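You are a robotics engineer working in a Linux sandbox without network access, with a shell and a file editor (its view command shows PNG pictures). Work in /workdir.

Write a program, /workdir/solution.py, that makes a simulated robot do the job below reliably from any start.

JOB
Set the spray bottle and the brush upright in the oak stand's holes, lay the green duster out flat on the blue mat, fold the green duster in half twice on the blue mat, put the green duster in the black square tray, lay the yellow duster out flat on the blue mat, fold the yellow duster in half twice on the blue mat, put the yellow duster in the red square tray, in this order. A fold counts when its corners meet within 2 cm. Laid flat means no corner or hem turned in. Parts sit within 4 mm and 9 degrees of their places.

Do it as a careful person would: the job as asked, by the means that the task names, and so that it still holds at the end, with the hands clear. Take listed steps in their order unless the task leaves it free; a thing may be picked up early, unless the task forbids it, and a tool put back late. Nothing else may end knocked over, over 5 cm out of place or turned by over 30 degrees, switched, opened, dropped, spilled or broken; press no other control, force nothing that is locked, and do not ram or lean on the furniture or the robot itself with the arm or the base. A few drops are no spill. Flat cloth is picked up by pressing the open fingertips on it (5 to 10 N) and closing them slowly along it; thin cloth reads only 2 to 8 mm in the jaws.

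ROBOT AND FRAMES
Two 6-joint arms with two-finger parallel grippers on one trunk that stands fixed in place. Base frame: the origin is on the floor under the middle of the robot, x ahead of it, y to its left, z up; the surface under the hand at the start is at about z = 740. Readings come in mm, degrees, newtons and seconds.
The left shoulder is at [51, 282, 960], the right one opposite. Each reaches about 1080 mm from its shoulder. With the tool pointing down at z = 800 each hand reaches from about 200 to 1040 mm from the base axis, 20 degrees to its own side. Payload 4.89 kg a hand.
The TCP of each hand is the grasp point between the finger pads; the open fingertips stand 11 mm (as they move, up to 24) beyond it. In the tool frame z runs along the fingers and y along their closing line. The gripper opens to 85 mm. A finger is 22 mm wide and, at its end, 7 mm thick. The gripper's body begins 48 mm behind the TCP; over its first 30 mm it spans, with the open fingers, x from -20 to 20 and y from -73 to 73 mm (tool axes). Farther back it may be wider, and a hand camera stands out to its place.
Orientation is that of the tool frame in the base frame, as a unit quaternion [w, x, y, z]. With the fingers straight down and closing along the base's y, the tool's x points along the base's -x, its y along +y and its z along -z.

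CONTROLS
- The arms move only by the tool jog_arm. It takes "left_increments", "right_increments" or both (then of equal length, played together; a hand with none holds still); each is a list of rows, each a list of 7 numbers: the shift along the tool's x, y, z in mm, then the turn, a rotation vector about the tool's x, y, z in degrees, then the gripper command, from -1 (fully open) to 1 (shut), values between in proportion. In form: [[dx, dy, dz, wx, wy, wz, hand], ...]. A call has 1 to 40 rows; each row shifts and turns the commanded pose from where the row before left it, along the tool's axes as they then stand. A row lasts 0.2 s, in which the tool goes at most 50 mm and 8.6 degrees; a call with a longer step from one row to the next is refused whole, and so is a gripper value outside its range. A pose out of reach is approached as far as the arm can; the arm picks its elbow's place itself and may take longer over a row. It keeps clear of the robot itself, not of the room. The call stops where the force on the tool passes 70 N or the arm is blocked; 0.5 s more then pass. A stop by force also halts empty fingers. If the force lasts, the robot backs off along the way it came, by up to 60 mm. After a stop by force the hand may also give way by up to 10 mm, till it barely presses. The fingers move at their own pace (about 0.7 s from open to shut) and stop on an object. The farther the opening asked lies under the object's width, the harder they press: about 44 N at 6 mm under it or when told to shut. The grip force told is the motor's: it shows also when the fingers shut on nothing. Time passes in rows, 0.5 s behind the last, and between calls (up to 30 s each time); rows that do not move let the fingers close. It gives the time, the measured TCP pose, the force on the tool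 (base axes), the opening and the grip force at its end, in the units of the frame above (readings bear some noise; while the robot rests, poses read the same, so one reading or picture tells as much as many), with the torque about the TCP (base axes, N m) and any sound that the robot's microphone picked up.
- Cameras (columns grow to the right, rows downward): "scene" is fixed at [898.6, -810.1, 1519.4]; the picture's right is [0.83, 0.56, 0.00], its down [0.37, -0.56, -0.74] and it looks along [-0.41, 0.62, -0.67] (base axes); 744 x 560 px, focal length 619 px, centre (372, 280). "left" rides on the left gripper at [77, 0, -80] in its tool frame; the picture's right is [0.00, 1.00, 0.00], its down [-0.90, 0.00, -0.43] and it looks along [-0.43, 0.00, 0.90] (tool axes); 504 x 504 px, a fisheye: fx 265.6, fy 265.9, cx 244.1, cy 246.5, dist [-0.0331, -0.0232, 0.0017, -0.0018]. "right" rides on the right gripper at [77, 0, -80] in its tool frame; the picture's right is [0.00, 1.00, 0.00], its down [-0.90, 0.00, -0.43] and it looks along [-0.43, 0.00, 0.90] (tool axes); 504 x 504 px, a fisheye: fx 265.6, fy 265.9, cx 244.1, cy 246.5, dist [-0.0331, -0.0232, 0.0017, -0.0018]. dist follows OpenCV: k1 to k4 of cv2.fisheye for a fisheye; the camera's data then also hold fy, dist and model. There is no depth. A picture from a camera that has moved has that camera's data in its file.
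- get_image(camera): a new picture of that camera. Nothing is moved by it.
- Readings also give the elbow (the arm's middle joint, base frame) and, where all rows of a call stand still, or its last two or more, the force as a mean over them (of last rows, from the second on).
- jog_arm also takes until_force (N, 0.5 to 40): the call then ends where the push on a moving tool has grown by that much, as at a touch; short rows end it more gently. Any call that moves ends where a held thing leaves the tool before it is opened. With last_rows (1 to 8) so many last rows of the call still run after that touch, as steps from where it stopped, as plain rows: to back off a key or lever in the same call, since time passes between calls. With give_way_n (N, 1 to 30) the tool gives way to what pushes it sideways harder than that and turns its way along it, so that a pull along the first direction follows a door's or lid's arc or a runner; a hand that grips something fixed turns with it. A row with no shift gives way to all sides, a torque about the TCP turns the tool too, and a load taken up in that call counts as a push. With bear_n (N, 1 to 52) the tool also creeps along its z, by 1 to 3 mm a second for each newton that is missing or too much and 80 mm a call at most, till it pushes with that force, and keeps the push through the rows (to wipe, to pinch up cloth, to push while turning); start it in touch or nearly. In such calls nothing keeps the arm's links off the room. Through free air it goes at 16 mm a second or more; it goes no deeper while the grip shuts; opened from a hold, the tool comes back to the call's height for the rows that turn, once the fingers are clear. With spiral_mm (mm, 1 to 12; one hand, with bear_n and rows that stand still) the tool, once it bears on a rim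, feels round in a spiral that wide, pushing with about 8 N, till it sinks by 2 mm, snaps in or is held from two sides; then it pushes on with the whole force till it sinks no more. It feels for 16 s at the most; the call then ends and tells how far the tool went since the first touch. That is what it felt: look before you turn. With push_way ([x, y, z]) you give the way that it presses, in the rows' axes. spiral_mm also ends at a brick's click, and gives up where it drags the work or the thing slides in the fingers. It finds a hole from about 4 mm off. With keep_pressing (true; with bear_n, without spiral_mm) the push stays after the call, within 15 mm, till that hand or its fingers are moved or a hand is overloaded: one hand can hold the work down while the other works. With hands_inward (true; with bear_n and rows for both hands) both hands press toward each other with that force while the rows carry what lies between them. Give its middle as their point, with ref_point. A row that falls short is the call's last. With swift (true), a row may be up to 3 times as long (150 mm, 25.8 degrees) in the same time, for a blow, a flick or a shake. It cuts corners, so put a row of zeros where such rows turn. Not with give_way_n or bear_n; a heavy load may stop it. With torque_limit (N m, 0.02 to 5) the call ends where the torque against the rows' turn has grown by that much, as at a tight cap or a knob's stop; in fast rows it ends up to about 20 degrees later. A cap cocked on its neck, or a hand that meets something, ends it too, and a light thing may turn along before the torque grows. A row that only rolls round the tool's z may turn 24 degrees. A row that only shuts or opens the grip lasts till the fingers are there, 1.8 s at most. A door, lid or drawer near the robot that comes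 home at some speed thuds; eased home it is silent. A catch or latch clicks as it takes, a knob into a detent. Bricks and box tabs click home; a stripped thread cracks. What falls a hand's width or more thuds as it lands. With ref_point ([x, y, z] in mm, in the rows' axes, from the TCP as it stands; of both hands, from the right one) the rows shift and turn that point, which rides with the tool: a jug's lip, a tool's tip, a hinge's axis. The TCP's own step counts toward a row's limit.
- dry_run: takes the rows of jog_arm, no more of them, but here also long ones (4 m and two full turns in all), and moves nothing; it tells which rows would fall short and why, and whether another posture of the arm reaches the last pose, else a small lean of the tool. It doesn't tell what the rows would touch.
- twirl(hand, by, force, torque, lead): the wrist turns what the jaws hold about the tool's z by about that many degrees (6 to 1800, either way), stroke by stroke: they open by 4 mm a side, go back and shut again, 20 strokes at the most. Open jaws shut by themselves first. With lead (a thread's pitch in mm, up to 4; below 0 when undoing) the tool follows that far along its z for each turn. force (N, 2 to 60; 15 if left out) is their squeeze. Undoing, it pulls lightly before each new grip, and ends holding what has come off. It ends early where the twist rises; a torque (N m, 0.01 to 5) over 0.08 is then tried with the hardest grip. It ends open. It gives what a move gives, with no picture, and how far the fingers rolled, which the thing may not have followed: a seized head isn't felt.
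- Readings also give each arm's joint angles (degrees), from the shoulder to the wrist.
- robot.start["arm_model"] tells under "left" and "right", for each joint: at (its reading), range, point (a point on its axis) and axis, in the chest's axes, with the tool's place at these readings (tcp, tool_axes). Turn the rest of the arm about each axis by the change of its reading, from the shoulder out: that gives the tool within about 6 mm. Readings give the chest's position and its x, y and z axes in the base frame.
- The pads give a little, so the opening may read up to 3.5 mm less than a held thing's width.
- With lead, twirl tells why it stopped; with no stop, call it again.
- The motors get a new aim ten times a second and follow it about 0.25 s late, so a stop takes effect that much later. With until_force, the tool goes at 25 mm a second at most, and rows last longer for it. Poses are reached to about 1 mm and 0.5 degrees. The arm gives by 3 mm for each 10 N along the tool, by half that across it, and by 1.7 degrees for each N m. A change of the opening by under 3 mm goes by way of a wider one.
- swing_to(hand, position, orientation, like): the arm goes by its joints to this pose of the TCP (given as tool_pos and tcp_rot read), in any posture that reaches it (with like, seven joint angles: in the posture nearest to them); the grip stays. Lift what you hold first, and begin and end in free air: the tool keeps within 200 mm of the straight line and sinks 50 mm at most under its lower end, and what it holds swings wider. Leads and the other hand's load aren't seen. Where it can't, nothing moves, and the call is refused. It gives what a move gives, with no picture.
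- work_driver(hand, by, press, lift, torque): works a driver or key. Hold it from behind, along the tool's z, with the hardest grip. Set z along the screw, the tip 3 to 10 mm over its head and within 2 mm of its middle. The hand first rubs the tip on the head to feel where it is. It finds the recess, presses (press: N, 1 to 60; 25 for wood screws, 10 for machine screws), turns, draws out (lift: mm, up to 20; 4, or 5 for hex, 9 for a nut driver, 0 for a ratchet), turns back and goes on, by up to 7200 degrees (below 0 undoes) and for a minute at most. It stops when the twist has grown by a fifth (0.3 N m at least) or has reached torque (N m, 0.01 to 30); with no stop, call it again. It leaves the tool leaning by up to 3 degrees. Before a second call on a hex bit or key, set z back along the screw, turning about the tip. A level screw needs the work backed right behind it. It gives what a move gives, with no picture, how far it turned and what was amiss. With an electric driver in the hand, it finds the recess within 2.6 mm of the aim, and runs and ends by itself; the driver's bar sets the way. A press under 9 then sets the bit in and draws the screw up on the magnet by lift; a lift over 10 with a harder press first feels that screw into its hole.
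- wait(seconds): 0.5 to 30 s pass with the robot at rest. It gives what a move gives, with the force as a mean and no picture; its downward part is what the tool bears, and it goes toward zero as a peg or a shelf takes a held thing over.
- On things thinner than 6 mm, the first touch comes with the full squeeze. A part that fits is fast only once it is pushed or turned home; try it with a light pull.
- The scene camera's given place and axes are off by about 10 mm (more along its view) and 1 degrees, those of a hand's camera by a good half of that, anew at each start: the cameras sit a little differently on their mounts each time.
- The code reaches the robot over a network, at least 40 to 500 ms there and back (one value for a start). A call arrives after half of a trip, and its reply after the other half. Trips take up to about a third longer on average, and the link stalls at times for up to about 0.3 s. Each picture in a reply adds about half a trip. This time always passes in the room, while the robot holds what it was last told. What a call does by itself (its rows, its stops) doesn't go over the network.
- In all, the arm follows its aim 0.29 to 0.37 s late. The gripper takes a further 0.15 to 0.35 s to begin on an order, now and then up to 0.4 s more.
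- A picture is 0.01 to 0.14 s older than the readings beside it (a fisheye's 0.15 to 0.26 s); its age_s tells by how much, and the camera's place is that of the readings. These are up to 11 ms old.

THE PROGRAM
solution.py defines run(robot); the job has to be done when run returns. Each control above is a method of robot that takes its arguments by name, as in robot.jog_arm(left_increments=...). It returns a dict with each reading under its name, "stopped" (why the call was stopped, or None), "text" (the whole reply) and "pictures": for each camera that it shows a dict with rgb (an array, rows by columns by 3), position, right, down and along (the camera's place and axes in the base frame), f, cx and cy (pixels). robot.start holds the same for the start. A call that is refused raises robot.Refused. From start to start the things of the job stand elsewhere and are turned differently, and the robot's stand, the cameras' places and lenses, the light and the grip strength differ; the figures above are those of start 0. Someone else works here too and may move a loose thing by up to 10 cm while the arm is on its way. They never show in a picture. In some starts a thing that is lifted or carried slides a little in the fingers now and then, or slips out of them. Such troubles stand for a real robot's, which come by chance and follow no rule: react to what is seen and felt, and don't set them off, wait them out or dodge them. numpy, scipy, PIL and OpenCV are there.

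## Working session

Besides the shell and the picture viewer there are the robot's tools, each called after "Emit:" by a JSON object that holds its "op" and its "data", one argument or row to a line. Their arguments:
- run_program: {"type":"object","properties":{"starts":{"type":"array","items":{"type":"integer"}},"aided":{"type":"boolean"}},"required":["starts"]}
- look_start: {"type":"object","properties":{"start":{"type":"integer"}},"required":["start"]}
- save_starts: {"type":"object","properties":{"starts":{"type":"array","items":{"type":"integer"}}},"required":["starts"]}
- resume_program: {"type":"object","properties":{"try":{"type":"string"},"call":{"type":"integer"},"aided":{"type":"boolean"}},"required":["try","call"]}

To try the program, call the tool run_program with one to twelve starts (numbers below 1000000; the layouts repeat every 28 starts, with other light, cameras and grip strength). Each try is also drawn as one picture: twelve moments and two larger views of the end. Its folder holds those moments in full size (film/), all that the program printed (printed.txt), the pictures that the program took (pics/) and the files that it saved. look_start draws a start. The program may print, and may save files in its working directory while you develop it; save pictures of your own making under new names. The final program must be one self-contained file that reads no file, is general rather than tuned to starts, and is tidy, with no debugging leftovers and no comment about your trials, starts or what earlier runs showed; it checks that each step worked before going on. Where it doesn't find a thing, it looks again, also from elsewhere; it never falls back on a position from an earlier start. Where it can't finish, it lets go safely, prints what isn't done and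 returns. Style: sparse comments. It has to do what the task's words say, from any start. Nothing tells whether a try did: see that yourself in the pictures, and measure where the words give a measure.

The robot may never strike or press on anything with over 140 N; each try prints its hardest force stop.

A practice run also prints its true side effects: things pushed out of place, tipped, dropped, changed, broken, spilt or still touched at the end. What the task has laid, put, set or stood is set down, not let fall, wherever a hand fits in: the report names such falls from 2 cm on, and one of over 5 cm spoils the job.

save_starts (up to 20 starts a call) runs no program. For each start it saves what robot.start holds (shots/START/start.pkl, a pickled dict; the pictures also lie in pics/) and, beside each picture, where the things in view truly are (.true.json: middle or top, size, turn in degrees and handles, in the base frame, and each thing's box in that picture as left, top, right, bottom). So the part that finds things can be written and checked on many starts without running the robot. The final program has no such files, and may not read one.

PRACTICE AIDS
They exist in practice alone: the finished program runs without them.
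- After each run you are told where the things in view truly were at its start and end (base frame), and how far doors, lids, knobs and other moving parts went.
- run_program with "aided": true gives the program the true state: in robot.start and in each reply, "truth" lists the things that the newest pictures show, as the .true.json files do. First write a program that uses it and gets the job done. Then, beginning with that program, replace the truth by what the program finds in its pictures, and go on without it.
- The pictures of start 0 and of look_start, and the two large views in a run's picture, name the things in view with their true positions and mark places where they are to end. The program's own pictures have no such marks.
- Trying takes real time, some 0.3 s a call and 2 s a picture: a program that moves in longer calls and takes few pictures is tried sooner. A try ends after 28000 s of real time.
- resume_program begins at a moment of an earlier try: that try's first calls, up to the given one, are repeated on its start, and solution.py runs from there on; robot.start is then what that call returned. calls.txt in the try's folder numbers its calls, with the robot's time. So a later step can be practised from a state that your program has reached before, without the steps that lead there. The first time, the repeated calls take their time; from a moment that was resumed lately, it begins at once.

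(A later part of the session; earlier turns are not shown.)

```bash
cd /workdir/dev; wc -l p*.py dbg.py m_all.py; cat mk.sh; cat par.py; cat m_all.py; cat dbg.py
```

```text
  106 p1_base.py
  319 p2_vision.py
  105 p3_motion.py
  303 p4_items.py
  481 p5_cloth.py
   34 p6_run.py
    6 par.py
   80 dbg.py
    2 m_all.py
 1436 total
cd /workdir/dev; cat p1_base.py par.py p2_vision.py p3_motion.py p4_items.py p5_cloth.py p6_run.py dbg.py $1 > ../solution.py; python3 -c "exec(open(\"../solution.py\").read())"; date

P = dict(w=36, d=26, w1=30, d1=19.5, in1=19, short1=19, skew1=3, bias=dict(green=6.5, yellow=8), arc1=102.5, tilt1=30, rise1=7, gap=30, span1=130.5, gain1=1.0, tol1=2,
         in2=50, w2=39, d2=28, t2=10, f2=9, least2=4, short2=6.5, pull2=2, z2=770, arc2=94.5, tilt2=48, rise2=0, span2=142.5, gain2=0.6, tol2=3,
         k1=1.5, slant=7, twist=0.6, k2=1.2, low2=0, from_end=29, off=13, cyaw=45, back3=-11,
         lay3=((122, 925, 40), (119, 880, 40), (85, 842, 40), (52, 805, 40), (24, 774, 38), (0, 752, 35)))


def setup(robot): P.update(oblique=1)

# ---- development hooks
import pickle, json, sys
np.set_printoptions(precision=1, suppress=True, linewidth=200)
LOG = []; TRUTH = {}
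def log(*a):
    LOG.append(' '.join(str(x) for x in a)); open('log.txt', 'a').write(LOG[-1] + '\n')
class Spy:
    def __init__(s, r): s.r = r; s.start = r.start; s.Refused = r.Refused; s.n = 0; s.note(r.start)
    def note(s, r):
        tr = r.get('truth')
        if tr:
            for t in (tr['things'] if isinstance(tr, dict) else tr): TRUTH[t['name']] = t
    def where(s):
        f = sys._getframe(2); o = []
        while f and len(o) < 4 and f.f_code.co_name != 'run':
            if f.f_code.co_name not in ('move', 'moved', 'go', 'look', 'looked', '<genexpr>'): o.append(f'{f.f_code.co_name}:{f.f_lineno}')
            f = f.f_back
        return '<'.join(o)
    def jog_arm(s, **k):
        s.n += 1; r = s.r.jog_arm(**k); o = {a: b for a, b in k.items() if 'increments' not in a}
        log(f'#{s.n} t={r["t"]}', s.where(), o or '', *[f'| {h[0]} {r[h+"_tool_pos"]} F{r[h+"_ft_force"]} w{r[h+"_grip_width"]}' for h in HANDS if h + '_increments' in k], (r['stopped'] or '')[:90],
            ' ~ ' + r['text'][:300].replace('\n', ' / ') if 'spiral_mm' in k else '', *['SOUND ' + l for l in r['text'].split('\n') if 'sound' in l.lower() or 'heard' in l.lower()])
        return r
    def wait(s, **k):
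        s.n += 1; return s.r.wait(**k)
    def get_image(s, camera):
        s.n += 1; r = s.r.get_image(camera=camera); s.note(r); log(f"#{s.n} PIC", camera, s.where()); return r
_look = Arms.look
def looked(self, hand):
    v = _look(self, hand)
    pic = {k: x for k, x in v.pic.items() if k != 'rgb'}
    pickle.dump(dict(pic=pic, mount=self.mount[hand], tint=self.tint[hand], pose=self.pose(hand), w=self.width(hand), truth=dict(TRUTH), hand=hand, where=self.robot.where()), open(f'v{self.robot.n:03d}.pkl', 'wb'))
    return v
Arms.look = looked
def tr(n):
    t = TRUTH.get(n)
    return t and {k: t[k] for k in ('centre', 'top', 'yaw', 'tilt', 'foot_top_z', 'corners', 'top_z') if k in t}

_move = Arms.move
def moved(self, plans, step=48.0, **o):
    last = {}
    for h, ws in plans.items():
        p = self.aim[h][0]
        for w in ws: p = p if w[0] is None else np.asarray(w[0], float)
        last[h] = p
    r = _move(self, plans, step, **o)
    if not o: open('err.txt', 'a').write(''.join(f'{self.robot.n} {h[0]} {self.pose(h)[0] - last[h]} {rotvec(self.pose(h)[1] @ self.aim[h][1].T)}\n' for h in plans))
    return r
Arms.move = moved

def note(tag, colour, s=None):
    t = TRUTH.get(colour + ' duster', {})
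    log('NOTE', tag, colour, *([] if s is None else ['c', s.corners.round().astype(int).tolist(), 'sides', s.sides, 'size', s.size, 'area', int(s.area), 'dent %.1f blunt %.0f shear %.0f' % (s.dent, s.blunt, s.shear)]), t.get('top_z'))
def peek(arms, hand, xy, yaw, tag, z=755, back=105, high=95):
    """oblique close-up of xy, the camera looking along yaw"""
    lens = at(xy - toward(yaw) * back, z + high + 45)
    arms.rise([hand], 870)
    v = arms.look_from(hand, lens, yaw, 0, 85); log('PEEK', tag, arms.robot.n, xy, yaw)

KEYS = {0: [498, 258, 1070], 1: [687, 356, 1018], 2: [520, 210, 1025], 3: [602, 321, 1046], 4: [530, 182, 1063], 5: [543, 139, 1068], 6: [684, 311, 1006], 7: [608, 314, 1041], 8: [527, 190, 1035], 9: [531, 179, 1083], 10: [614, 211, 1086], 11: [610, 207, 1018], 12: [613, 237, 1084], 13: [536, 166, 1078], 14: [526, 193, 1077], 15: [588, 254, 1006], 16: [703, 371, 1052], 17: [550, 238, 1028], 18: [520, 210, 1075], 19: [596, 175, 993], 20: [572, 211, 1006], 21: [650, 272, 1075], 22: [574, 274, 1075], 23: [536, 163, 996], 24: [504, 246, 1064], 25: [625, 281, 1020], 26: [582, 212, 1088], 27: [654, 349, 1090]}
def which(robot): return min(KEYS, key=lambda i: dist(KEYS[i], robot.start['left_tool_pos']))
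def both(arms, tag):
    for h in HANDS: arms.look(h); log('SHOT', tag, h)

SHOTS = []
def shot(arms, hands, tag):
    if SHOTS:
        for h in hands: arms.look(h); log('SHOT', tag, h, arms.width(h))

def above(arms, xy, tag, yaw=0, obl=1):
    arms.rise(['right'], 870); arms.look_from('right', at(xy, 900), 0, 0, 85)
    log('TOP', tag, json.dumps([np.round(xy).tolist()]))
    if 'mat' in tag:
        arms.look_from('right', at(xy + [-75, 8], 850), 0, 55, 85); arms.look_from('right', at(xy + [-75, 8], 781), 0, 55, 85); log('LOW', tag, json.dumps([np.round(xy).tolist()]))
        arms.go('right', arms.aim['right'][0] + UP * 80)
    elif obl and P.get('oblique') == 1:
      for a in (35,):
        d = toward(yaw + a)
        arms.look_from('right', at(xy - d * 105, 868), yaw + a, 10, 85); log('OBL', tag, json.dumps([np.round(xy).tolist()]))
```

```bash
cd /workdir/dev; cat p1_base.py p2_vision.py
```

```text
"""Seats the spray bottle and the brush, then lays out, folds and stows both dusters."""
from functools import lru_cache

import cv2
import numpy as np
from scipy.optimize import least_squares
from scipy.spatial.transform import Rotation

TABLE, MAT, HOLE_FLOOR, TRAY_RIM, STAND_TOP = 740.0, 742.0, 748.0, 760.0, 772.0
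ITEMS = {  # sizes are radii; "hole" is the hole's place along the stand
    "spray bottle": dict(colour="teal", height=100.0, top=99.0, crown=9.0, body=16.0, grip=66.0, hole=24.0, bore=17.3),
    "brush": dict(colour="brown", height=81.0, top=78.0, crown=14.0, body=14.5, grip=57.0, hole=-28.0, bore=13.3),
}
TRAYS = {"green": "black", "yellow": "red"}
HANDS = ("left", "right")
SIDE = {"left": 1, "right": -1}
LENS = np.array([77.0, 0.0, -80.0])
PARK = {"left": np.array([430.0, 400.0, 1000.0]), "right": np.array([400.0, -520.0, 1000.0])}
BASE = {"left": np.array([60.0, 420.0, 960.0]), "right": np.array([60.0, -420.0, 960.0])}
STRETCH, CRAMPED = 798.0, 165.0  # the wrist's greatest distance from the shoulder, its least from the arm's base
WALL = 600.0  # the side wall, from the mat's middle
UP = np.array([0.0, 0.0, 1.0])


class Unfinished(Exception):
    pass


# ---------------------------------------------------------------- geometry

def unit(v):
    v = np.asarray(v, float)
    return v / (np.linalg.norm(v) + 1e-12)


def dist(a, b):
    return float(np.linalg.norm(np.subtract(a, b)))


def heading(v):
    return float(np.degrees(np.arctan2(v[1], v[0])))


def toward(a):
    return np.array([np.cos(np.radians(a)), np.sin(np.radians(a))])


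def perp(v):
    return np.array([-v[1], v[0]])


def wrap(a, period=360):
    return (a + period / 2) % period - period / 2


def at(xy, z):
    return np.array([xy[0], xy[1], z], float)


def turn(v):
    return Rotation.from_rotvec(np.asarray(v, float), degrees=True).as_matrix()


def rotvec(R):
    return Rotation.from_matrix(R).as_rotvec(degrees=True)


def down(yaw=0.0):
    return turn([0, 0, yaw]) @ np.diag([-1.0, 1.0, -1.0])


def lean(R, way, angle):
    """Tilts the fingers toward a level direction."""
    return turn(np.array([way[1], -way[0], 0.0]) * angle) @ R


def tip(width):
    """How far the fingertips stand beyond the TCP."""
    return float(np.interp(width, [0, 20, 35, 50, 70, 85], [24, 23.7, 22.5, 20.3, 16, 11]))


@lru_cache
def gripper_parts(width, margin=0):
    """Points over the pads, links, body, camera and rear box, in the tool's frame."""
    def block(x, y, z):
        axes = [np.linspace(min(a) - margin, max(a) + margin, 4) for a in (x, y, z)]
        return np.stack(np.meshgrid(*axes), -1).reshape(-1, 3)

    w, end = width / 2, tip(width)
    parts = [block((-11, 11), (s * w, s * (w + 12)), (end - 38, end)) for s in (1, -1)]
    parts += [block((-18, 18), (s * w, s * (w + 28)), (-48, end - 38)) for s in (1, -1)]
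    return parts + [block((-20, 20), (-73, 73), (-78, -48)), block((55, 100), (-22, 22), (-110, -70)),
                    block((-75, 40), (-40, 40), (-130, -85))]


def posture(hand, p, R):
    """The arm's stretch (817 is straight) and the place of its first wrist joint."""
    s, base = SIDE[hand], BASE[hand]
    centre = p - 242 * R[:, 2]
    d = centre - base
    a = np.arctan2(d[1], d[0]) + s * np.arcsin(min(1.0, 133.5 / np.hypot(d[0], d[1])))
    ahead, across = np.array([np.cos(a), np.sin(a), 0]), np.array([-np.sin(a), np.cos(a), 0])
    wrist = centre - 100 * unit(np.cross(R[:, 2], across)) + s * 127 * across
    return float(np.hypot((wrist - base) @ ahead, wrist[2] - base[2])), wrist


# ------------------------------------------------------------------ vision

COLOURS = {  # hue from, hue to, least saturation, least value
    "blue": (203, 232, 0.30, 0.25), "green": (105, 168, 0.22, 0.08), "yellow": (36.5, 62, 0.42, 0.12),
    "red": (345, 372, 0.42, 0.15), "oak": (18, 38, 0.27, 0.15), "teal": (172, 203, 0.27, 0.20),
}


class View:
    """One hand-camera picture with its pose, corrected for the camera's seat on its mount."""

    def __init__(self, pic, mount, tint=None):
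        self.pic = pic
        self.place(mount)
        rgb = cv2.GaussianBlur(pic["rgb"].astype(np.float32), (0, 0), 0.7)
        rows, cols = np.indices(rgb.shape[:2])
        self.clear = (np.hypot(cols - pic["cx"], rows - pic["cy"]) < 250)
        if tint is None:
            low = rgb.min(2)
            tint = np.median(rgb[low >= np.percentile(low, 92)], 0)
        self.tint = tint / tint.mean()
        rgb /= self.tint
        self.rgb = (rgb / np.percentile(rgb.min(2), 96)).astype(np.float32)

    def place(self, mount):
        axes = np.column_stack([self.pic[k] for k in ("right", "down", "along")])
        self.pos = np.asarray(self.pic["position"], float) + axes @ mount[:3]
        self.axes = axes @ turn(mount[3:])

    def hide(self, p, R, width):
        """Marks the gripper's own image as unseen."""
        hidden = np.zeros(self.clear.shape, np.uint8)
        for part in gripper_parts(width, 3)[:5]:
            hull = cv2.convexHull(np.int32(self.pixel(p + part @ R.T)))
            cv2.fillConvexPoly(hidden, hull, 1)
        self.clear &= hidden == 0

    def bend(self, a):
        k = self.pic["dist"]
        return a * (1 + a**2 * (k[0] + a**2 * (k[1] + a**2 * (k[2] + a**2 * k[3]))))

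    def pixel(self, points):
        c = (np.asarray(points, float) - self.pos) @ self.axes
        r = np.hypot(c[..., 0], c[..., 1]) + 1e-9
        k = self.bend(np.minimum(np.arctan2(r, c[..., 2]), 1.4)) / r
        p = self.pic
        return np.stack([p["cx"] + p["f"] * k * c[..., 0], p["cy"] + p["fy"] * k * c[..., 1]], -1)

    def rays(self, uv):
        """Directions in the camera's own axes."""
        p, uv = self.pic, np.asarray(uv, float)
        x, y = (uv[..., 0] - p["cx"]) / p["f"], (uv[..., 1] - p["cy"]) / p["fy"]
        r = np.hypot(x, y) + 1e-9
        angles = np.linspace(0, 1.4, 400)
        a = np.interp(r, self.bend(angles), angles)
        return np.stack([np.sin(a) * x / r, np.sin(a) * y / r, np.cos(a)], -1)

    def hit(self, rays, z):
        d = rays @ self.axes.T
        return self.pos[:2] + d[..., :2] * ((z - self.pos[2]) / np.minimum(d[..., 2], -1e-3))[..., None]

    def sample(self, points, image=None):
        uv = self.pixel(points).astype(np.float32)
        flat = uv.reshape(-1, uv.shape[-2], 2)
        out = cv2.remap(self.rgb if image is None else image, flat[..., 0], flat[..., 1], cv2.INTER_LINEAR)
        return out.reshape(uv.shape[:-1] + out.shape[2:])


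def hsv(rgb):
    return np.moveaxis(cv2.cvtColor(np.ascontiguousarray(rgb, np.float32), cv2.COLOR_RGB2HSV), -1, 0)


def coloured(rgb, name):
    h, s, v = hsv(rgb)
    if name == "black":
        return (v > 0.02) & (v < 0.55) & ((s < 0.25) | (v < 0.2))
    if name == "brown":
        return (h > 5) & (h < 42) & (s > 0.13) & (s < 0.36) & (v > 0.15) & (v < 0.62)
    if name == "dull":
        return (rgb[..., 0] > rgb[..., 2] - 0.01) & (s < 0.36) & (v > 0.15) & (v < 0.58)
    h0, h1, s0, v0 = COLOURS[name]
    return ((h - h0) % 360 < h1 - h0) & (s > s0) & (v > v0)


def disc(r):
    return cv2.getStructuringElement(cv2.MORPH_ELLIPSE, (2 * int(r) + 1,) * 2)


def tidy(mask, gaps=1, specks=1):
    m = cv2.morphologyEx(mask.astype(np.uint8), cv2.MORPH_CLOSE, disc(gaps))
    return cv2.morphologyEx(m, cv2.MORPH_OPEN, disc(specks))


def outlines(mask):
    """Outer contours as (column, row) arrays, the largest first."""
    found = cv2.findContours(mask.astype(np.uint8), cv2.RETR_EXTERNAL, cv2.CHAIN_APPROX_NONE)[0]
    return [c[:, 0] for c in sorted(found, key=cv2.contourArea, reverse=True)]


def mat_rim(view):
    """Rays to the mat's edge, where it borders on the bare table."""
    rgb = cv2.resize(view.rgb, None, fx=2, fy=2, interpolation=cv2.INTER_LINEAR)
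    _, s, v = hsv(rgb)
    blue = tidy(coloured(rgb, "blue"), 2, 4) > 0
    if blue.sum() < 20000:
        return np.zeros((0, 3))
    edge = tidy((cv2.dilate(blue.astype(np.uint8), disc(4)) > 0) & (s > 0.55 * np.median(s[blue])), 1, 1)
    other = (v < 0.45) | ((s > 0.3) & ~coloured(rgb, "blue"))
    other = cv2.dilate(tidy(other, 1, 2), disc(10))
    c = outlines(edge)[0][::4]
    c = c[(other[c[:, 1], c[:, 0]] == 0) & (c.min(1) > 8) & (c.max(1) < len(rgb) - 8)]
    uv = (c - 0.5) / 2
    return view.rays(uv[view.clear[uv[:, 1].astype(int), uv[:, 0].astype(int)]])


def calibrate(views):
    """Fits both cameras' mounts and the mat's rectangle to the mat's edges in all views."""
    rims = [(h, v, mat_rim(v)) for h in HANDS for v in views[h]]
    rims = [r for r in rims if len(r[2]) > 60]
    if any(sum(h == g for g, _, _ in rims) < 2 for h in HANDS):
        return None
    (x, y), size, yaw = cv2.minAreaRect(np.float32(np.vstack([v.hit(r, MAT) for _, v, r in rims])))
    if abs(wrap(yaw, 180)) > 45:
        size = size[::-1]

    def misfit(q):
        u = toward(q[14])
        out = [q[:12] / np.tile([6, 6, 6, 0.7, 0.7, 0.7], 2)]
        for h, v, rays in rims:
            v.place(q[:6] if h == "left" else q[6:12])
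            p = v.hit(rays, MAT)
            d = p - q[12:14]
            off = np.maximum(abs(d @ u) - q[15], abs(d @ perp(u)) - q[16])
            height = v.pos[2] - MAT
            out.append(off * 150 * height / (height**2 + ((p - v.pos[:2])**2).sum(1)))
        return np.concatenate(out)

    q = np.r_[np.zeros(12), x, y, wrap(yaw, 90), np.divide(size, 2) - 6]
    for scale in (3.0, 0.4):
        fit = least_squares(misfit, q, loss="soft_l1", f_scale=scale, max_nfev=25)
        q = fit.x
    misfit(q)
    if np.median(abs(fit.fun)) > 0.5:
        return None
    return {"left": q[:6], "right": q[6:12]}, q[12:14], q[15:17], np.median(abs(fit.fun))


class Chart:
    """A view redrawn as a plan of one level: columns run along x, rows along y."""

    def __init__(self, view, centre, reach, z, step=1.0):
        self.step, self.origin = step, np.asarray(centre[:2], float) - reach
        marks = np.arange(0, 2 * reach + step, step)
        self.xy = self.origin + np.stack(np.meshgrid(marks, marks), -1)
        points = np.dstack([self.xy, np.full(self.xy.shape[:2], z)])
        self.seen = view.sample(points, view.clear.astype(np.float32)) > 0.99
        self.rgb = view.sample(points) * self.seen[..., None]

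    def place(self, cells):
        return self.origin + np.asarray(cells) * self.step

    def mask(self, name):
        return coloured(self.rgb, name)

    def shapes(self, mask):
        return [self.place(c) for c in outlines(mask)]


def table_front(view, mat_edge):
    """Where the bright table ends in front of the mat, or nan."""
    chart = Chart(view, mat_edge, 120, TABLE)
    shade = np.where(chart.seen, chart.rgb.min(2), np.nan)[40:-40, :116]
    rises = np.nan_to_num(shade[:, 3:] - shade[:, :-3]).mean(0)
    return chart.origin[0] + np.argmax(rises) + 1.5 if rises.max() > 0.08 else np.nan


def box_distance(p, a, b):
    return np.maximum(abs(p[..., 0]) - a, abs(p[..., 1]) - b)


def stand_distance(p):
    d = box_distance(p, 55, 30)
    for item in ITEMS.values():
        d = np.maximum(d, item["bore"] - np.hypot(p[..., 0] - item["hole"], p[..., 1]))
    return d


def local(points, centre, yaw):
    u = toward(yaw)
    return (points - centre) @ np.column_stack([u, perp(u)])


def match(chart, mask, shape, reach, period):
    """Centre, yaw and score of a flat shape, given by its signed distance, in a mask."""
    k = int(round(2.5 / chart.step))
    small = cv2.blur(np.float32(mask) - 0.5 * chart.seen, (k, k))[::k, ::k] * 2
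    n = int(reach / (k * chart.step))
    marks = np.arange(-n, n + 1) * k * chart.step
    grid = np.stack(np.meshgrid(marks, marks), -1)
    small = np.pad(small, n).astype(np.float32)
    best = (-1e9,)
    for yaw in np.arange(0, period, 5.0):
        d = shape(local(grid, 0, yaw))
        pattern = np.float32(np.clip(-d / 2, -1, 1) * (d < 12))
        _, score, _, cell = cv2.minMaxLoc(cv2.matchTemplate(small, pattern, cv2.TM_CCORR) / abs(pattern).sum())
        best = max(best, (score, yaw, cell))
    score, yaw, cell = best
    q = np.r_[chart.place(np.multiply(cell, k)), yaw, 0]
    if score > 0.3:
        cells = np.vstack(cv2.findContours(np.uint8(mask), cv2.RETR_LIST, cv2.CHAIN_APPROX_NONE)[0])[:, 0]
        inside = cv2.erode(np.uint8(chart.seen), disc(2), borderValue=0)[cells[:, 1], cells[:, 0]] > 0
        edge = chart.place(cells[inside])
        for near in (5.0, 2.5):
            edge = edge[abs(shape(local(edge, q[:2], q[2]))) < near]
            if len(edge) < 40:
                return q[:2], q[2], 0.0
            q = least_squares(lambda q: shape(local(edge, q[:2], q[2])) - q[3], q, loss="cauchy", f_scale=near / 5).x
    return q[:2], q[2], score


def find_stand(view, near, reach):
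    chart = Chart(view, near, reach, STAND_TOP, 0.5 if reach < 200 else 1.25)
    oak = tidy(chart.mask("oak"), 1, 2) > 0
    if oak.sum() * chart.step**2 < 1200:
        return None
    warmth = chart.rgb[..., 0] - chart.rgb[..., 2]
    face = tidy(oak & (warmth > 0.68 * np.percentile(warmth[oak], 70)), 1, 1)
    centre, yaw, score = match(chart, face, stand_distance, 76, 360)
    return (centre, yaw) if score > 0.45 else None


def find_tray(view, colour, near, reach, front, behind=None):
    chart = Chart(view, near, reach, TRAY_RIM, 1.25)
    chart.rgb[chart.xy[..., 0] < front] = 1
    if behind:
        chart.seen &= cv2.dilate(tidy(chart.mask(behind), 2, 2), disc(3)) == 0
    mask = (tidy(chart.mask(colour), 3, 3) > 0) & chart.seen
    centre, yaw, score = match(chart, mask, lambda p: box_distance(p, 85, 85), 135, 90)
    return (centre, wrap(yaw, 90)) if score > (0.4 if behind else 0.78) else None


def find_tops(view, item, near, reach, z):
    """Places of an upright item's round top, supposed at height z, the likeliest first."""
    r = item["crown"]
    chart = Chart(view, near, reach, z, 0.4 if reach < 100 else 1.0)
    mask = tidy(chart.mask(item["colour"]), 1, 0.55 * r / chart.step)
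    if item["colour"] == "brown":
        mask |= cv2.dilate(mask, disc(3 / chart.step)) & chart.mask("dull")
    found = []
    for rim in chart.shapes(mask):
        size = cv2.contourArea(np.float32(rim)) / (np.pi * r * r)
        if not 0.55 < size < 3.2:
            continue
        away = rim.mean(0) - view.pos[:2]
        slant = np.linalg.norm(away) / (view.pos[2] - z)
        away = unit(away)
        c = rim.mean(0) + away * (((rim - rim.mean(0)) @ away).max() - r)
        arc = rim[(rim - c) @ away > (-0.1 * r if slant > 0.1 else -3 * r)]
        fit = least_squares(lambda q: np.r_[np.linalg.norm(arc - q[:2], axis=1) - q[2], 3 * (q[2] - r)],
                            np.r_[c, r], loss="soft_l1", f_scale=0.5)
        flaw = np.mean(abs(fit.fun)) + abs(fit.x[2] - r) / 2
        if flaw < 1.6:
            found.append((flaw, fit.x[:2]))
    return [c for _, c in sorted(found, key=lambda f: f[0])]


class Sheet:
    """A duster's outline; its corners run near right, far right, far left, near left."""

    def __init__(self, rim, whole):
        self.rim, self.whole = rim, whole
        m = cv2.moments(np.float32(rim))
        self.area, self.centre = m["m00"], np.array([m["m10"], m["m01"]]) / m["m00"]
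        middle, size, yaw = cv2.minAreaRect(np.float32(rim))
        self.middle = np.array(middle)
        self.size = np.array(size if abs(wrap(yaw, 180)) <= 45 else size[::-1])
        self.yaw = wrap(yaw, 90)
        flat = local(rim, self.middle, self.yaw)
        diagonals = np.array([[-1, -1], [1, -1], [1, 1], [-1, 1]])
        scores = flat @ diagonals.T
        self.corners = np.array([rim[s > s.max() - 0.8].mean(0) for s in scores.T])
        self.near = [rim[s > s.max() - 1.5].mean(0) for s in (flat @ [-2.5, -1], flat @ [-2.5, 1])]
        self.sides = np.linalg.norm(np.roll(self.corners, -1, 0) - self.corners, axis=1)
        a, b, c, d = self.corners
        self.shear = (b + c - a - d) @ unit(d - a + c - b) / 2
        quad = np.float32(self.corners)
        self.dent = max(cv2.pointPolygonTest(quad, tuple(map(float, p)), True) for p in rim[::4])
        self.blunt = max(np.ptp(flat[s > s.max() - 11] @ unit(perp(d))) for s, d in zip(scores.T, diagonals))

    def hem(self, near, inward):
        """Where a finger coming that way meets the outline near a point."""
        d = self.rim - near
        met = (d @ inward)[(abs(d @ perp(inward)) < 10) & (abs(d @ inward) < 45)]
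        return near + inward * (np.median(met) if len(met) else 0), inward

    def inward(self, p):
        return unit(self.rim[np.linalg.norm(self.rim - p, axis=1) < 40].mean(0) - p)

    def polygon(self):
        """The corners of the outline's hull, anticlockwise."""
        return cv2.approxPolyDP(cv2.convexHull(np.float32(self.rim)), 7, True)[:, 0].astype(float)

    def has_left(self, view, colour, p, z):
        """Tells whether a close view shows the outline round a point somewhere else."""
        chart = Chart(view, p, 50, z)
        known = cv2.fillPoly(np.zeros(chart.seen.shape, np.uint8), [np.int32(self.rim - chart.origin)], 1)
        return cv2.erode(np.uint8((known != tidy(chart.mask(colour), 2, 2)) & chart.seen), disc(8)).sum() > 60


def find_sheet(view, colour, near, reach, z):
    chart = Chart(view, near, reach, z)
    mask = tidy(chart.mask(colour), 2, 2)
    found = outlines(mask)
    if not found or cv2.contourArea(found[0]) < 4000:
        return None
    seen = cv2.erode(np.uint8(chart.seen), disc(2), borderValue=0)
    return Sheet(chart.place(found[0]), bool(seen[found[0][:, 1], found[0][:, 0]].all()))
```

```bash
cd /workdir/dev; cat p3_motion.py p4_items.py
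```

```text
# ------------------------------------------------------------------ motion

class Blocked(Exception):
    pass


def way(p=None, R=None, width=None, rows=1):
    """A waypoint; None keeps what the hand has."""
    return p, R, width, rows


def within(hand, p, R, limit=STRETCH):
    """The nearest place toward the shoulder that the arm reaches."""
    p = np.array(p, float)
    while posture(hand, p, R)[0] > limit:
        p -= 2 * unit(p - 242 * R[:, 2] - BASE[hand]) * [1, 1, 0.3]
    return p


class Arms:
    """Keeps each hand's commanded pose and turns waypoints into rows."""

    def __init__(self, robot):
        self.robot, self.state = robot, dict(robot.start)
        self.aim = {h: (*self.pose(h), 85.0) for h in HANDS}
        self.mount = {h: np.zeros(6) for h in HANDS}
        self.tint = {h: None for h in HANDS}

    def pose(self, hand):
        w, x, y, z = self.state[hand + "_tcp_rot"]
        return np.array(self.state[hand + "_tool_pos"], float), Rotation.from_quat([x, y, z, w]).as_matrix()

    def width(self, hand):
        return self.state[hand + "_grip_width"]

    def move(self, plans, step=48.0, **options):
        """Plays equally long lists of waypoints together; tells whether the call was stopped."""
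        rows, places = {h: [] for h in plans}, {h: [] for h in plans}
        for ways in zip(*plans.values()):
            legs, n = {}, 1
            for h, (p, R, w, least) in zip(plans, ways):
                p0, R0, w0 = self.aim[h]
                R, w = R0 if R is None else R, w0 if w is None else w
                p = p0 if p is None else within(h, p, R, STRETCH + 12)
                self.aim[h] = p, R, w
                legs[h] = (p0, p - p0, R0, rotvec(R0.T @ R), w0, w)
                n = max(n, least, int(np.ceil(max(dist(p, p0) / step, np.linalg.norm(legs[h][3]) / 8.4))))
            for h, (p0, shift, R0, spin, w0, w) in legs.items():
                for i in range(n):
                    grip = np.clip(1 - 2 * (w0 + (w - w0) * (i + 1) / n) / 85, -1, 1)
                    rows[h].append(np.r_[shift @ R0 @ turn(spin * i / n) / n, spin / n, grip].tolist())
                    places[h].append(p0 + shift * (i + 1) / n)
        stopped = None
        for first in range(0, len(rows[h]), 40):
            reply = self.robot.jog_arm(**{h + "_increments": r[first:first + 40] for h, r in rows.items()}, **options)
            self.state.update(reply)
            short = [h for h in plans if not options and dist(self.pose(h)[0], places[h][:first + 40][-1]) > 30]
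            stopped = reply["stopped"] or (f"the {short[0]} hand fell short" if short else None)
            if stopped:
                break
        for h in plans:
            (p, R), (p0, R0, w) = self.pose(h), self.aim[h]
            strayed = np.linalg.norm(rotvec(R.T @ R0)) > (2 if options else 0.7)
            self.aim[h] = (p if stopped or options else p + np.clip(p0 - p, -2, 2), R if strayed else R0, w)
        if stopped and not options:
            raise Blocked(stopped)
        return stopped

    def go(self, hand, p=None, R=None, width=None, rows=1, **options):
        return self.move({hand: [way(p, R, width, rows)]}, **options)

    def settle(self, goals):
        """Trims the hands' level positions to a fraction of a millimetre."""
        for _ in range(4):
            misses = {h: at(p[:2] - self.pose(h)[0][:2], 0) for h, p in goals.items()}
            plans = {h: [way(self.aim[h][0] + m), way()] for h, m in misses.items() if np.linalg.norm(m) > 0.45}
            if not plans:
                break
            self.move(plans)

    def look(self, hand):
        reply = self.robot.get_image(camera=hand)
        self.state.update(reply)
        view = View(reply["pictures"][hand], self.mount[hand], self.tint[hand])
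        view.hide(*self.pose(hand), min(self.width(hand), 85))
        return view

    def look_from(self, hand, lens, yaw=0.0, pitch=0.0, width=None):
        """Takes a picture with the lens at that place, or as near to it as the arm reaches."""
        R = lean(down(yaw), toward(yaw), pitch)
        self.move({hand: [way(within(hand, lens - R @ LENS, R), R, width), way(rows=2)]})
        return self.look(hand)

    def rise(self, hands, z):
        low = [h for h in hands if self.aim[h][0][2] < z - 5]
        if low:
            self.move({h: [way(at(self.aim[h][0], z))] for h in low})

    def park(self, *hands):
        away = [h for h in hands if dist(self.aim[h][0], PARK[h]) > 20]
        self.rise(away, 890)
        if away:
            self.move({h: [way(PARK[h], down(), 85)] for h in away})


# ------------------------------------------------------------ the work place

class Bench:
    """Where the mat, the trays and the stand are; the cameras' mounts are found together with the mat."""

    def __init__(self, arms):
        self.arms, self.stand, self.trays = arms, None, {}
        arms.park("right")
        for lens in ([600, 80, 1120], [720, -60, 1120], [720, 220, 1120], [500, 80, 1200]):
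            first = arms.look_from("left", lens)
            rim = mat_rim(first)
            if len(rim) > 100:
                break
        else:
            raise Unfinished("the blue mat was not found")
        middle = np.array(cv2.minAreaRect(np.float32(first.hit(rim, MAT)))[0])
        views = {"left": [first], "right": []}
        for shift in (0, 30):
            for h in HANDS:
                s = SIDE[h]
                arms.park(*set(HANDS) - {h})
                for dx, dy, z, yaw, pitch in ((-120, 60, 1080, 0, 0), (-60, 60, 960, -90, 0), (-60, -30, 1020, 70, -15)):
                    views[h].append(arms.look_from(h, at(middle + [dx, (dy + shift) * s], z + shift), yaw * s, pitch))
            fit = calibrate(views)
            if fit:
                break
        else:
            raise Unfinished("the cameras could not be calibrated on the mat")
        arms.mount, self.mat, self.half = fit[:3]
        arms.tint = {h: np.median([v.tint for v in views[h]], 0) for h in HANDS}
        fronts = [table_front(v, self.mat - [self.half[0], 0]) for h in HANDS for v in views[h]]
        log('FRONT', np.array(fronts), self.mat - self.half)  #D
        if np.isnan(fronts).all():
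            raise Unfinished("the table's front edge was not found")
        self.front = float(np.nanmedian(fronts))

    def survey(self):
        """Views of the table to the right of the mat, from ever other places."""
        self.arms.park("left")
        self.arms.rise(["right"], 900)
        for dx, dy, z in ((-130, -430, 1130), (0, -480, 1100), (-150, -300, 1100), (-200, -560, 1080), (40, -280, 1060)):
            view = self.arms.look_from("right", at(self.mat + [dx, dy], z))
            for colour in TRAYS.values():
                self.trays[colour] = self.trays.get(colour) or find_tray(view, colour, self.mat + [0, -380], 400, self.front)
            yield view

    def off_trays(self, p):
        """The distance from each known tray's rim, negative inside."""
        return {colour: box_distance(local(p[:2], *tray), 85, 85) for colour, tray in self.trays.items() if tray}


# ------------------------------------------------------- bottle and brush

def hole_place(stand, item):
    return stand[0] + toward(stand[1]) * item["hole"]


def room(p, R, width, posts, held=0.0):
    """The gripper's least distance from upright things, each given as place and top."""
    points = p + np.vstack(gripper_parts(width)) @ R.T
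    gaps = [60.0]
    for xy, top in posts:
        gaps.append(np.maximum(np.linalg.norm(points[:, :2] - xy, axis=1) - 16, points[:, 2] - top).min())
        if held:
            gaps.append(max(dist(p[:2], xy) - 32, p[2] - held - top))
    return min(gaps)


def best_grasp(xy, z, hover, width, pitch, posts):
    """Worth and orientation of the best grasp with that pitch."""
    outward = heading(xy - BASE["right"][:2])
    best = (-1e9, down())
    for yaw in outward + np.arange(-100, 101, 10):
        R = lean(down(yaw), toward(yaw), pitch)
        over = max(posture("right", at(xy, h), R)[0] for h in (z, hover)) - STRETCH
        worth = min(room(at(xy, z), R, width, posts), 18) - abs(yaw - outward) / 25 - 2 * max(over, 0)
        best = max(best, (worth, R), key=lambda b: b[0])
    return best


class Hold:
    """Watches a gripped item: how far it has slid down, by its stripes between the fingers."""

    def __init__(self, arms, item):
        self.arms, self.item = arms, item
        self.width, self.slide = arms.width("right"), 0.0
        self.first = self.stripes(arms.look("right"), np.zeros(1))[0]

    def stripes(self, view, slides):
        p = self.arms.pose("right")[0]
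        front = unit(view.pos[:2] - p[:2])
        heights = np.arange(self.item["height"] - 55, self.item["height"], 0.5) - self.item["grip"]
        lines = [p + at(front * 12 + perp(front) * s, 0) + (heights - slides[:, None])[..., None] * UP for s in (-2, 0, 2)]
        shades = np.log(view.sample(np.array(lines)).mean(0) + 0.05).reshape(len(slides), -1)
        shades -= shades.mean(1, keepdims=True)
        return shades / (np.linalg.norm(shades, axis=1, keepdims=True) + 1e-9)

    def check(self):
        view, slides = self.arms.look("right"), np.arange(0.0, 55.0)
        likeness = self.stripes(view, slides) @ self.first
        if likeness.max() > 0.6:
            self.slide = slides[np.argmax(likeness)]
        log('HOLD', self.slide, round(float(likeness.max()), 2), self.arms.width("right"))  #D
        return view

    def lost(self):
        return self.arms.width("right") < 8

    def firm(self):
        return self.slide < 12 and abs(self.arms.width("right") - self.width) < 3

    def foot(self):
        return self.arms.pose("right")[0][2] - self.item["grip"] - self.slide


def leg(a, b, step):
    """Poses from one pose to another, at most a step apart."""
    (p, R), (q, Q) = a, b
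    n = max(1, int(np.ceil(dist(p, q) / step)))
    return [(p + (q - p) * t, R @ turn(rotvec(R.T @ Q) * t)) for t in np.arange(1, n + 1) / n]


class Seating:
    """Sets the bottle and the brush into the stand with the right hand."""

    def __init__(self, arms, bench):
        self.arms, self.bench = arms, bench
        self.stand, self.spots, self.done = None, {}, []

    def spot(self, view, name, near, reach):
        item = ITEMS[name]
        for c in find_tops(view, item, near, reach, TABLE + item["top"]):
            behind = view.pos[:2] + (c - view.pos[:2]) * (view.pos[2] - STAND_TOP) / (view.pos[2] - TABLE - item["top"])
            if name == "brush" and min(dist(behind, hole_place(self.stand, i)) for i in ITEMS.values()) < 14:
                continue
            if self.off_stand(c) > 0:
                return c
        return None

    def off_stand(self, p):
        return box_distance(local(p[:2], *self.stand), 55, 30)

    def on_bare_table(self, p):
        return min([self.off_stand(p), *self.bench.off_trays(p).values()]) > 20

    def find(self, name):
        middle, names = self.bench.mat + [0, -400], [n for n in ITEMS if n not in self.done]
        self.stand, self.spots, self.bench.trays = None, {}, {}
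        for view in self.bench.survey():
            self.stand = self.stand or find_stand(view, middle, 380)
            for n in names:
                if self.stand and self.spots.get(n) is None:
                    self.spots[n] = self.spot(view, n, middle, 380)
            if self.stand and all(self.spots[n] is not None for n in names):
                break
        if not self.stand or self.spots[name] is None:
            raise Unfinished(f"the {name if self.stand else 'oak stand'} was not found")

    def posts(self, name):
        spots = {**self.spots, **{n: hole_place(self.stand, ITEMS[n]) for n in self.done}}
        return [(xy, HOLE_FLOOR + ITEMS[n]["height"]) for n, xy in spots.items() if n != name and xy is not None]

    def plan(self, name):
        item, posts = ITEMS[name], self.posts(name)
        z, best = TABLE + item["grip"], (-1e9,)
        for pitch in (0, 6, 12, 18, 24):
            pick = best_grasp(self.spots[name], z, TABLE + item["height"] + 36, 2 * item["body"] + 22, pitch, posts)
            put = best_grasp(hole_place(self.stand, item), z + 8, z + 48, 2 * item["body"] + 14, pitch, posts)
            best = max(best, (min(pick[0], put[0]) - pitch / 3, pick[1], pitch), key=lambda b: b[0])
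        return best[1:]

    def pick(self, name):
        """Grasps the item; gives the pitch of the grasp."""
        arms, item = self.arms, ITEMS[name]
        opening, hover = 2 * item["body"] + 22, TABLE + item["height"] + 36
        view = arms.look_from("right", at(self.spots[name] - [20, 0], 985))
        for close in (False, True, True, True):
            seen = self.spot(view, name, self.spots[name], 130)
            if seen is None:
                return None
            moved, self.spots[name] = dist(seen, self.spots[name]), seen
            if close and moved < 4:
                break
            R, pitch = self.plan(name)
            arms.move({"right": [way(at(seen, max(hover, 880)), R, opening), way(at(seen, hover)), way(rows=2)]})
            view = arms.look("right")
        else:
            return None
        goal = arms.aim["right"][0] * [1, 1, 0] + UP * (TABLE + item["grip"])
        if arms.go("right", goal, step=15, until_force=5):
            return None
        arms.settle({"right": (goal[:2] + seen) / 2})
        arms.move({"right": [way(width=2 * item["body"] - 2, rows=4), way(width=0), way(rows=1)]})
        return pitch if arms.width("right") > item["body"] else None

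    def route(self, name, pitch):
        """Poses a short way apart: low over the table, so that nothing can fall far, then up beside the stand."""
        item, posts = ITEMS[name], self.posts(name)
        (p0, R0, _), hole = self.arms.aim["right"], hole_place(self.stand, item)
        low, hover, high = (z + item["grip"] for z in (TRAY_RIM + 5, STAND_TOP + 12, TABLE + 115))
        R = best_grasp(hole, HOLE_FLOOR + item["grip"], hover, 2 * item["body"] + 14, pitch, posts)[1]
        corner = np.min([p0[:2], hole, self.bench.mat - [190, 560]], 0)

        def cost(marks):
            total = 0
            for a, b in zip(marks, marks[1:]):
                poses = leg(a, b, 18)
                for p, Q in poses:
                    foot = p[2] - item["grip"]
                    gap = min(room(p, Q, 32, posts, item["grip"]), max(self.off_stand(p) - 16, foot - STAND_TOP))
                    risk = 3 * max(12 - gap, 0) + 2 * max(posture("right", p, Q)[0] - STRETCH, 0) + max(0, *(corner - p[:2])) / 4
                    risk += (foot - TRAY_RIM) / 10 + 4 * (not self.on_bare_table(p))
                    total += (1 + risk) * dist(a[0], b[0]) / len(poses)
            return total

        ring = [hole + toward(a) * r for a in np.arange(0, 360, 30) + self.stand[1] for r in (60, 75, 95, 115)]
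        ends = [[(at(s, low), R), (at(s, hover), R), (at(hole, hover), R)] for s in ring if 28 < self.off_stand(s) < 48]
        ends = sorted(ends, key=lambda e: cost(e) + dist(e[0][0], p0))[:4]
        vias = [xy + toward(a) * r for xy, _ in posts + [self.stand] for r in (65, 100) for a in range(0, 360, 30)]
        routes = [[(at(p0, high), R0), (at(hole, high), R), (at(hole, hover), R)]]
        for end in ends:
            routes.append([(at(p0, low), R0)] + end)
            routes += [[(at(p0, low), R0), (at(v, low), R0 @ turn(rotvec(R0.T @ R) / 2))] + end for v in vias]
        marks = min(([(p0, R0)] + r for r in routes), key=cost)
        return [pose for a, b in zip(marks, marks[1:]) for pose in leg(a, b, 60 if b[0][2] == low else 35)]

    def set_down(self, hold):
        self.arms.go("right", self.arms.aim["right"][0] - UP * (hold.foot() - TABLE + 8), step=5, until_force=4)

    def carry(self, hold, poses):
        """Goes pose by pose, as much higher as the item has slid; a poorly held item is set down."""
        for p, R in poses:
            try:
                self.arms.move({"right": [way(p + UP * hold.slide, R, rows=3), way(rows=1)]}, step=25)
            except Blocked as e:
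                log('BLOCKED', e)  #D
                self.arms.go("right", rows=3)
            slide, view = hold.slide, hold.check()
            if hold.lost():
                return None
            if not hold.firm() and self.on_bare_table(self.arms.pose("right")[0]):
                return self.set_down(hold)
            if hold.slide > slide + 3:
                self.arms.go("right", self.arms.aim["right"][0] + UP * (hold.slide - slide), rows=3)
                view = hold.check()
        return view

    def insert(self, name, pitch):
        arms, item = self.arms, ITEMS[name]
        hold, poses = Hold(arms, item), self.route(name, pitch)
        back = poses[::-1]
        for _ in range(4):
            view = self.carry(hold, poses)
            if view is None:
                return
            self.stand = find_stand(view, self.stand[0], 170) or self.stand
            hole, (p, R) = hole_place(self.stand, item), poses[-1]
            if dist(hole, p[:2]) > 8:
                R = best_grasp(hole, HOLE_FLOOR + item["grip"], p[2], 2 * item["body"] + 14, pitch, self.posts(name))[1]
                poses = leg(poses[-1], (at(hole, p[2]), R), 35)
                continue
            arms.settle({"right": hole})
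            arms.go("right", arms.aim["right"][0] - UP * (hold.foot() - HOLE_FLOOR + 12), step=5, until_force=5)
            hold.check()
            if hold.foot() > HOLE_FLOOR + 8:
                arms.go("right", rows=4, bear_n=10, spiral_mm=6, push_way=(-UP @ R).tolist())
                hold.check()
            if hold.lost() or hold.foot() < STAND_TOP - 10:
                return
            poses = [(at(hole, p[2]), R)]
        free = next(i for i, (p, _) in enumerate(back) if self.on_bare_table(p) or i == len(back) - 1)
        if self.carry(hold, back[:free + 1]):
            self.set_down(hold)

    def seated(self, name):
        """Looks from beside the stand whether the top is where a seated item's would be."""
        item = ITEMS[name]
        side = toward(180 + wrap(self.stand[1] - 90, 180))
        for shift in (side * 70, -side * 55):
            view = self.arms.look_from("right", at(hole_place(self.stand, item) + shift, 990))
            self.stand = find_stand(view, self.stand[0], 170) or self.stand
            hole = hole_place(self.stand, item)
            if any(dist(c, hole) < 5.5 for c in find_tops(view, item, hole, 50, HOLE_FLOOR + item["top"])):
                return True
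        return False

    def seat(self, name):
        arms = self.arms
        for _ in range(6):
            self.find(name)
            pitch = self.pick(name)
            if pitch is not None:
                self.insert(name, pitch)
            arms.move({"right": [way(width=2 * ITEMS[name]["body"] + 14, rows=3), way(rows=2)]})
            arms.rise(["right"], 890)
            arms.go("right", width=85)
            if pitch is not None and self.seated(name):
                self.done.append(name)
                self.bench.stand = self.stand
                return
        raise Unfinished(f"the {name} did not go into its hole")
```

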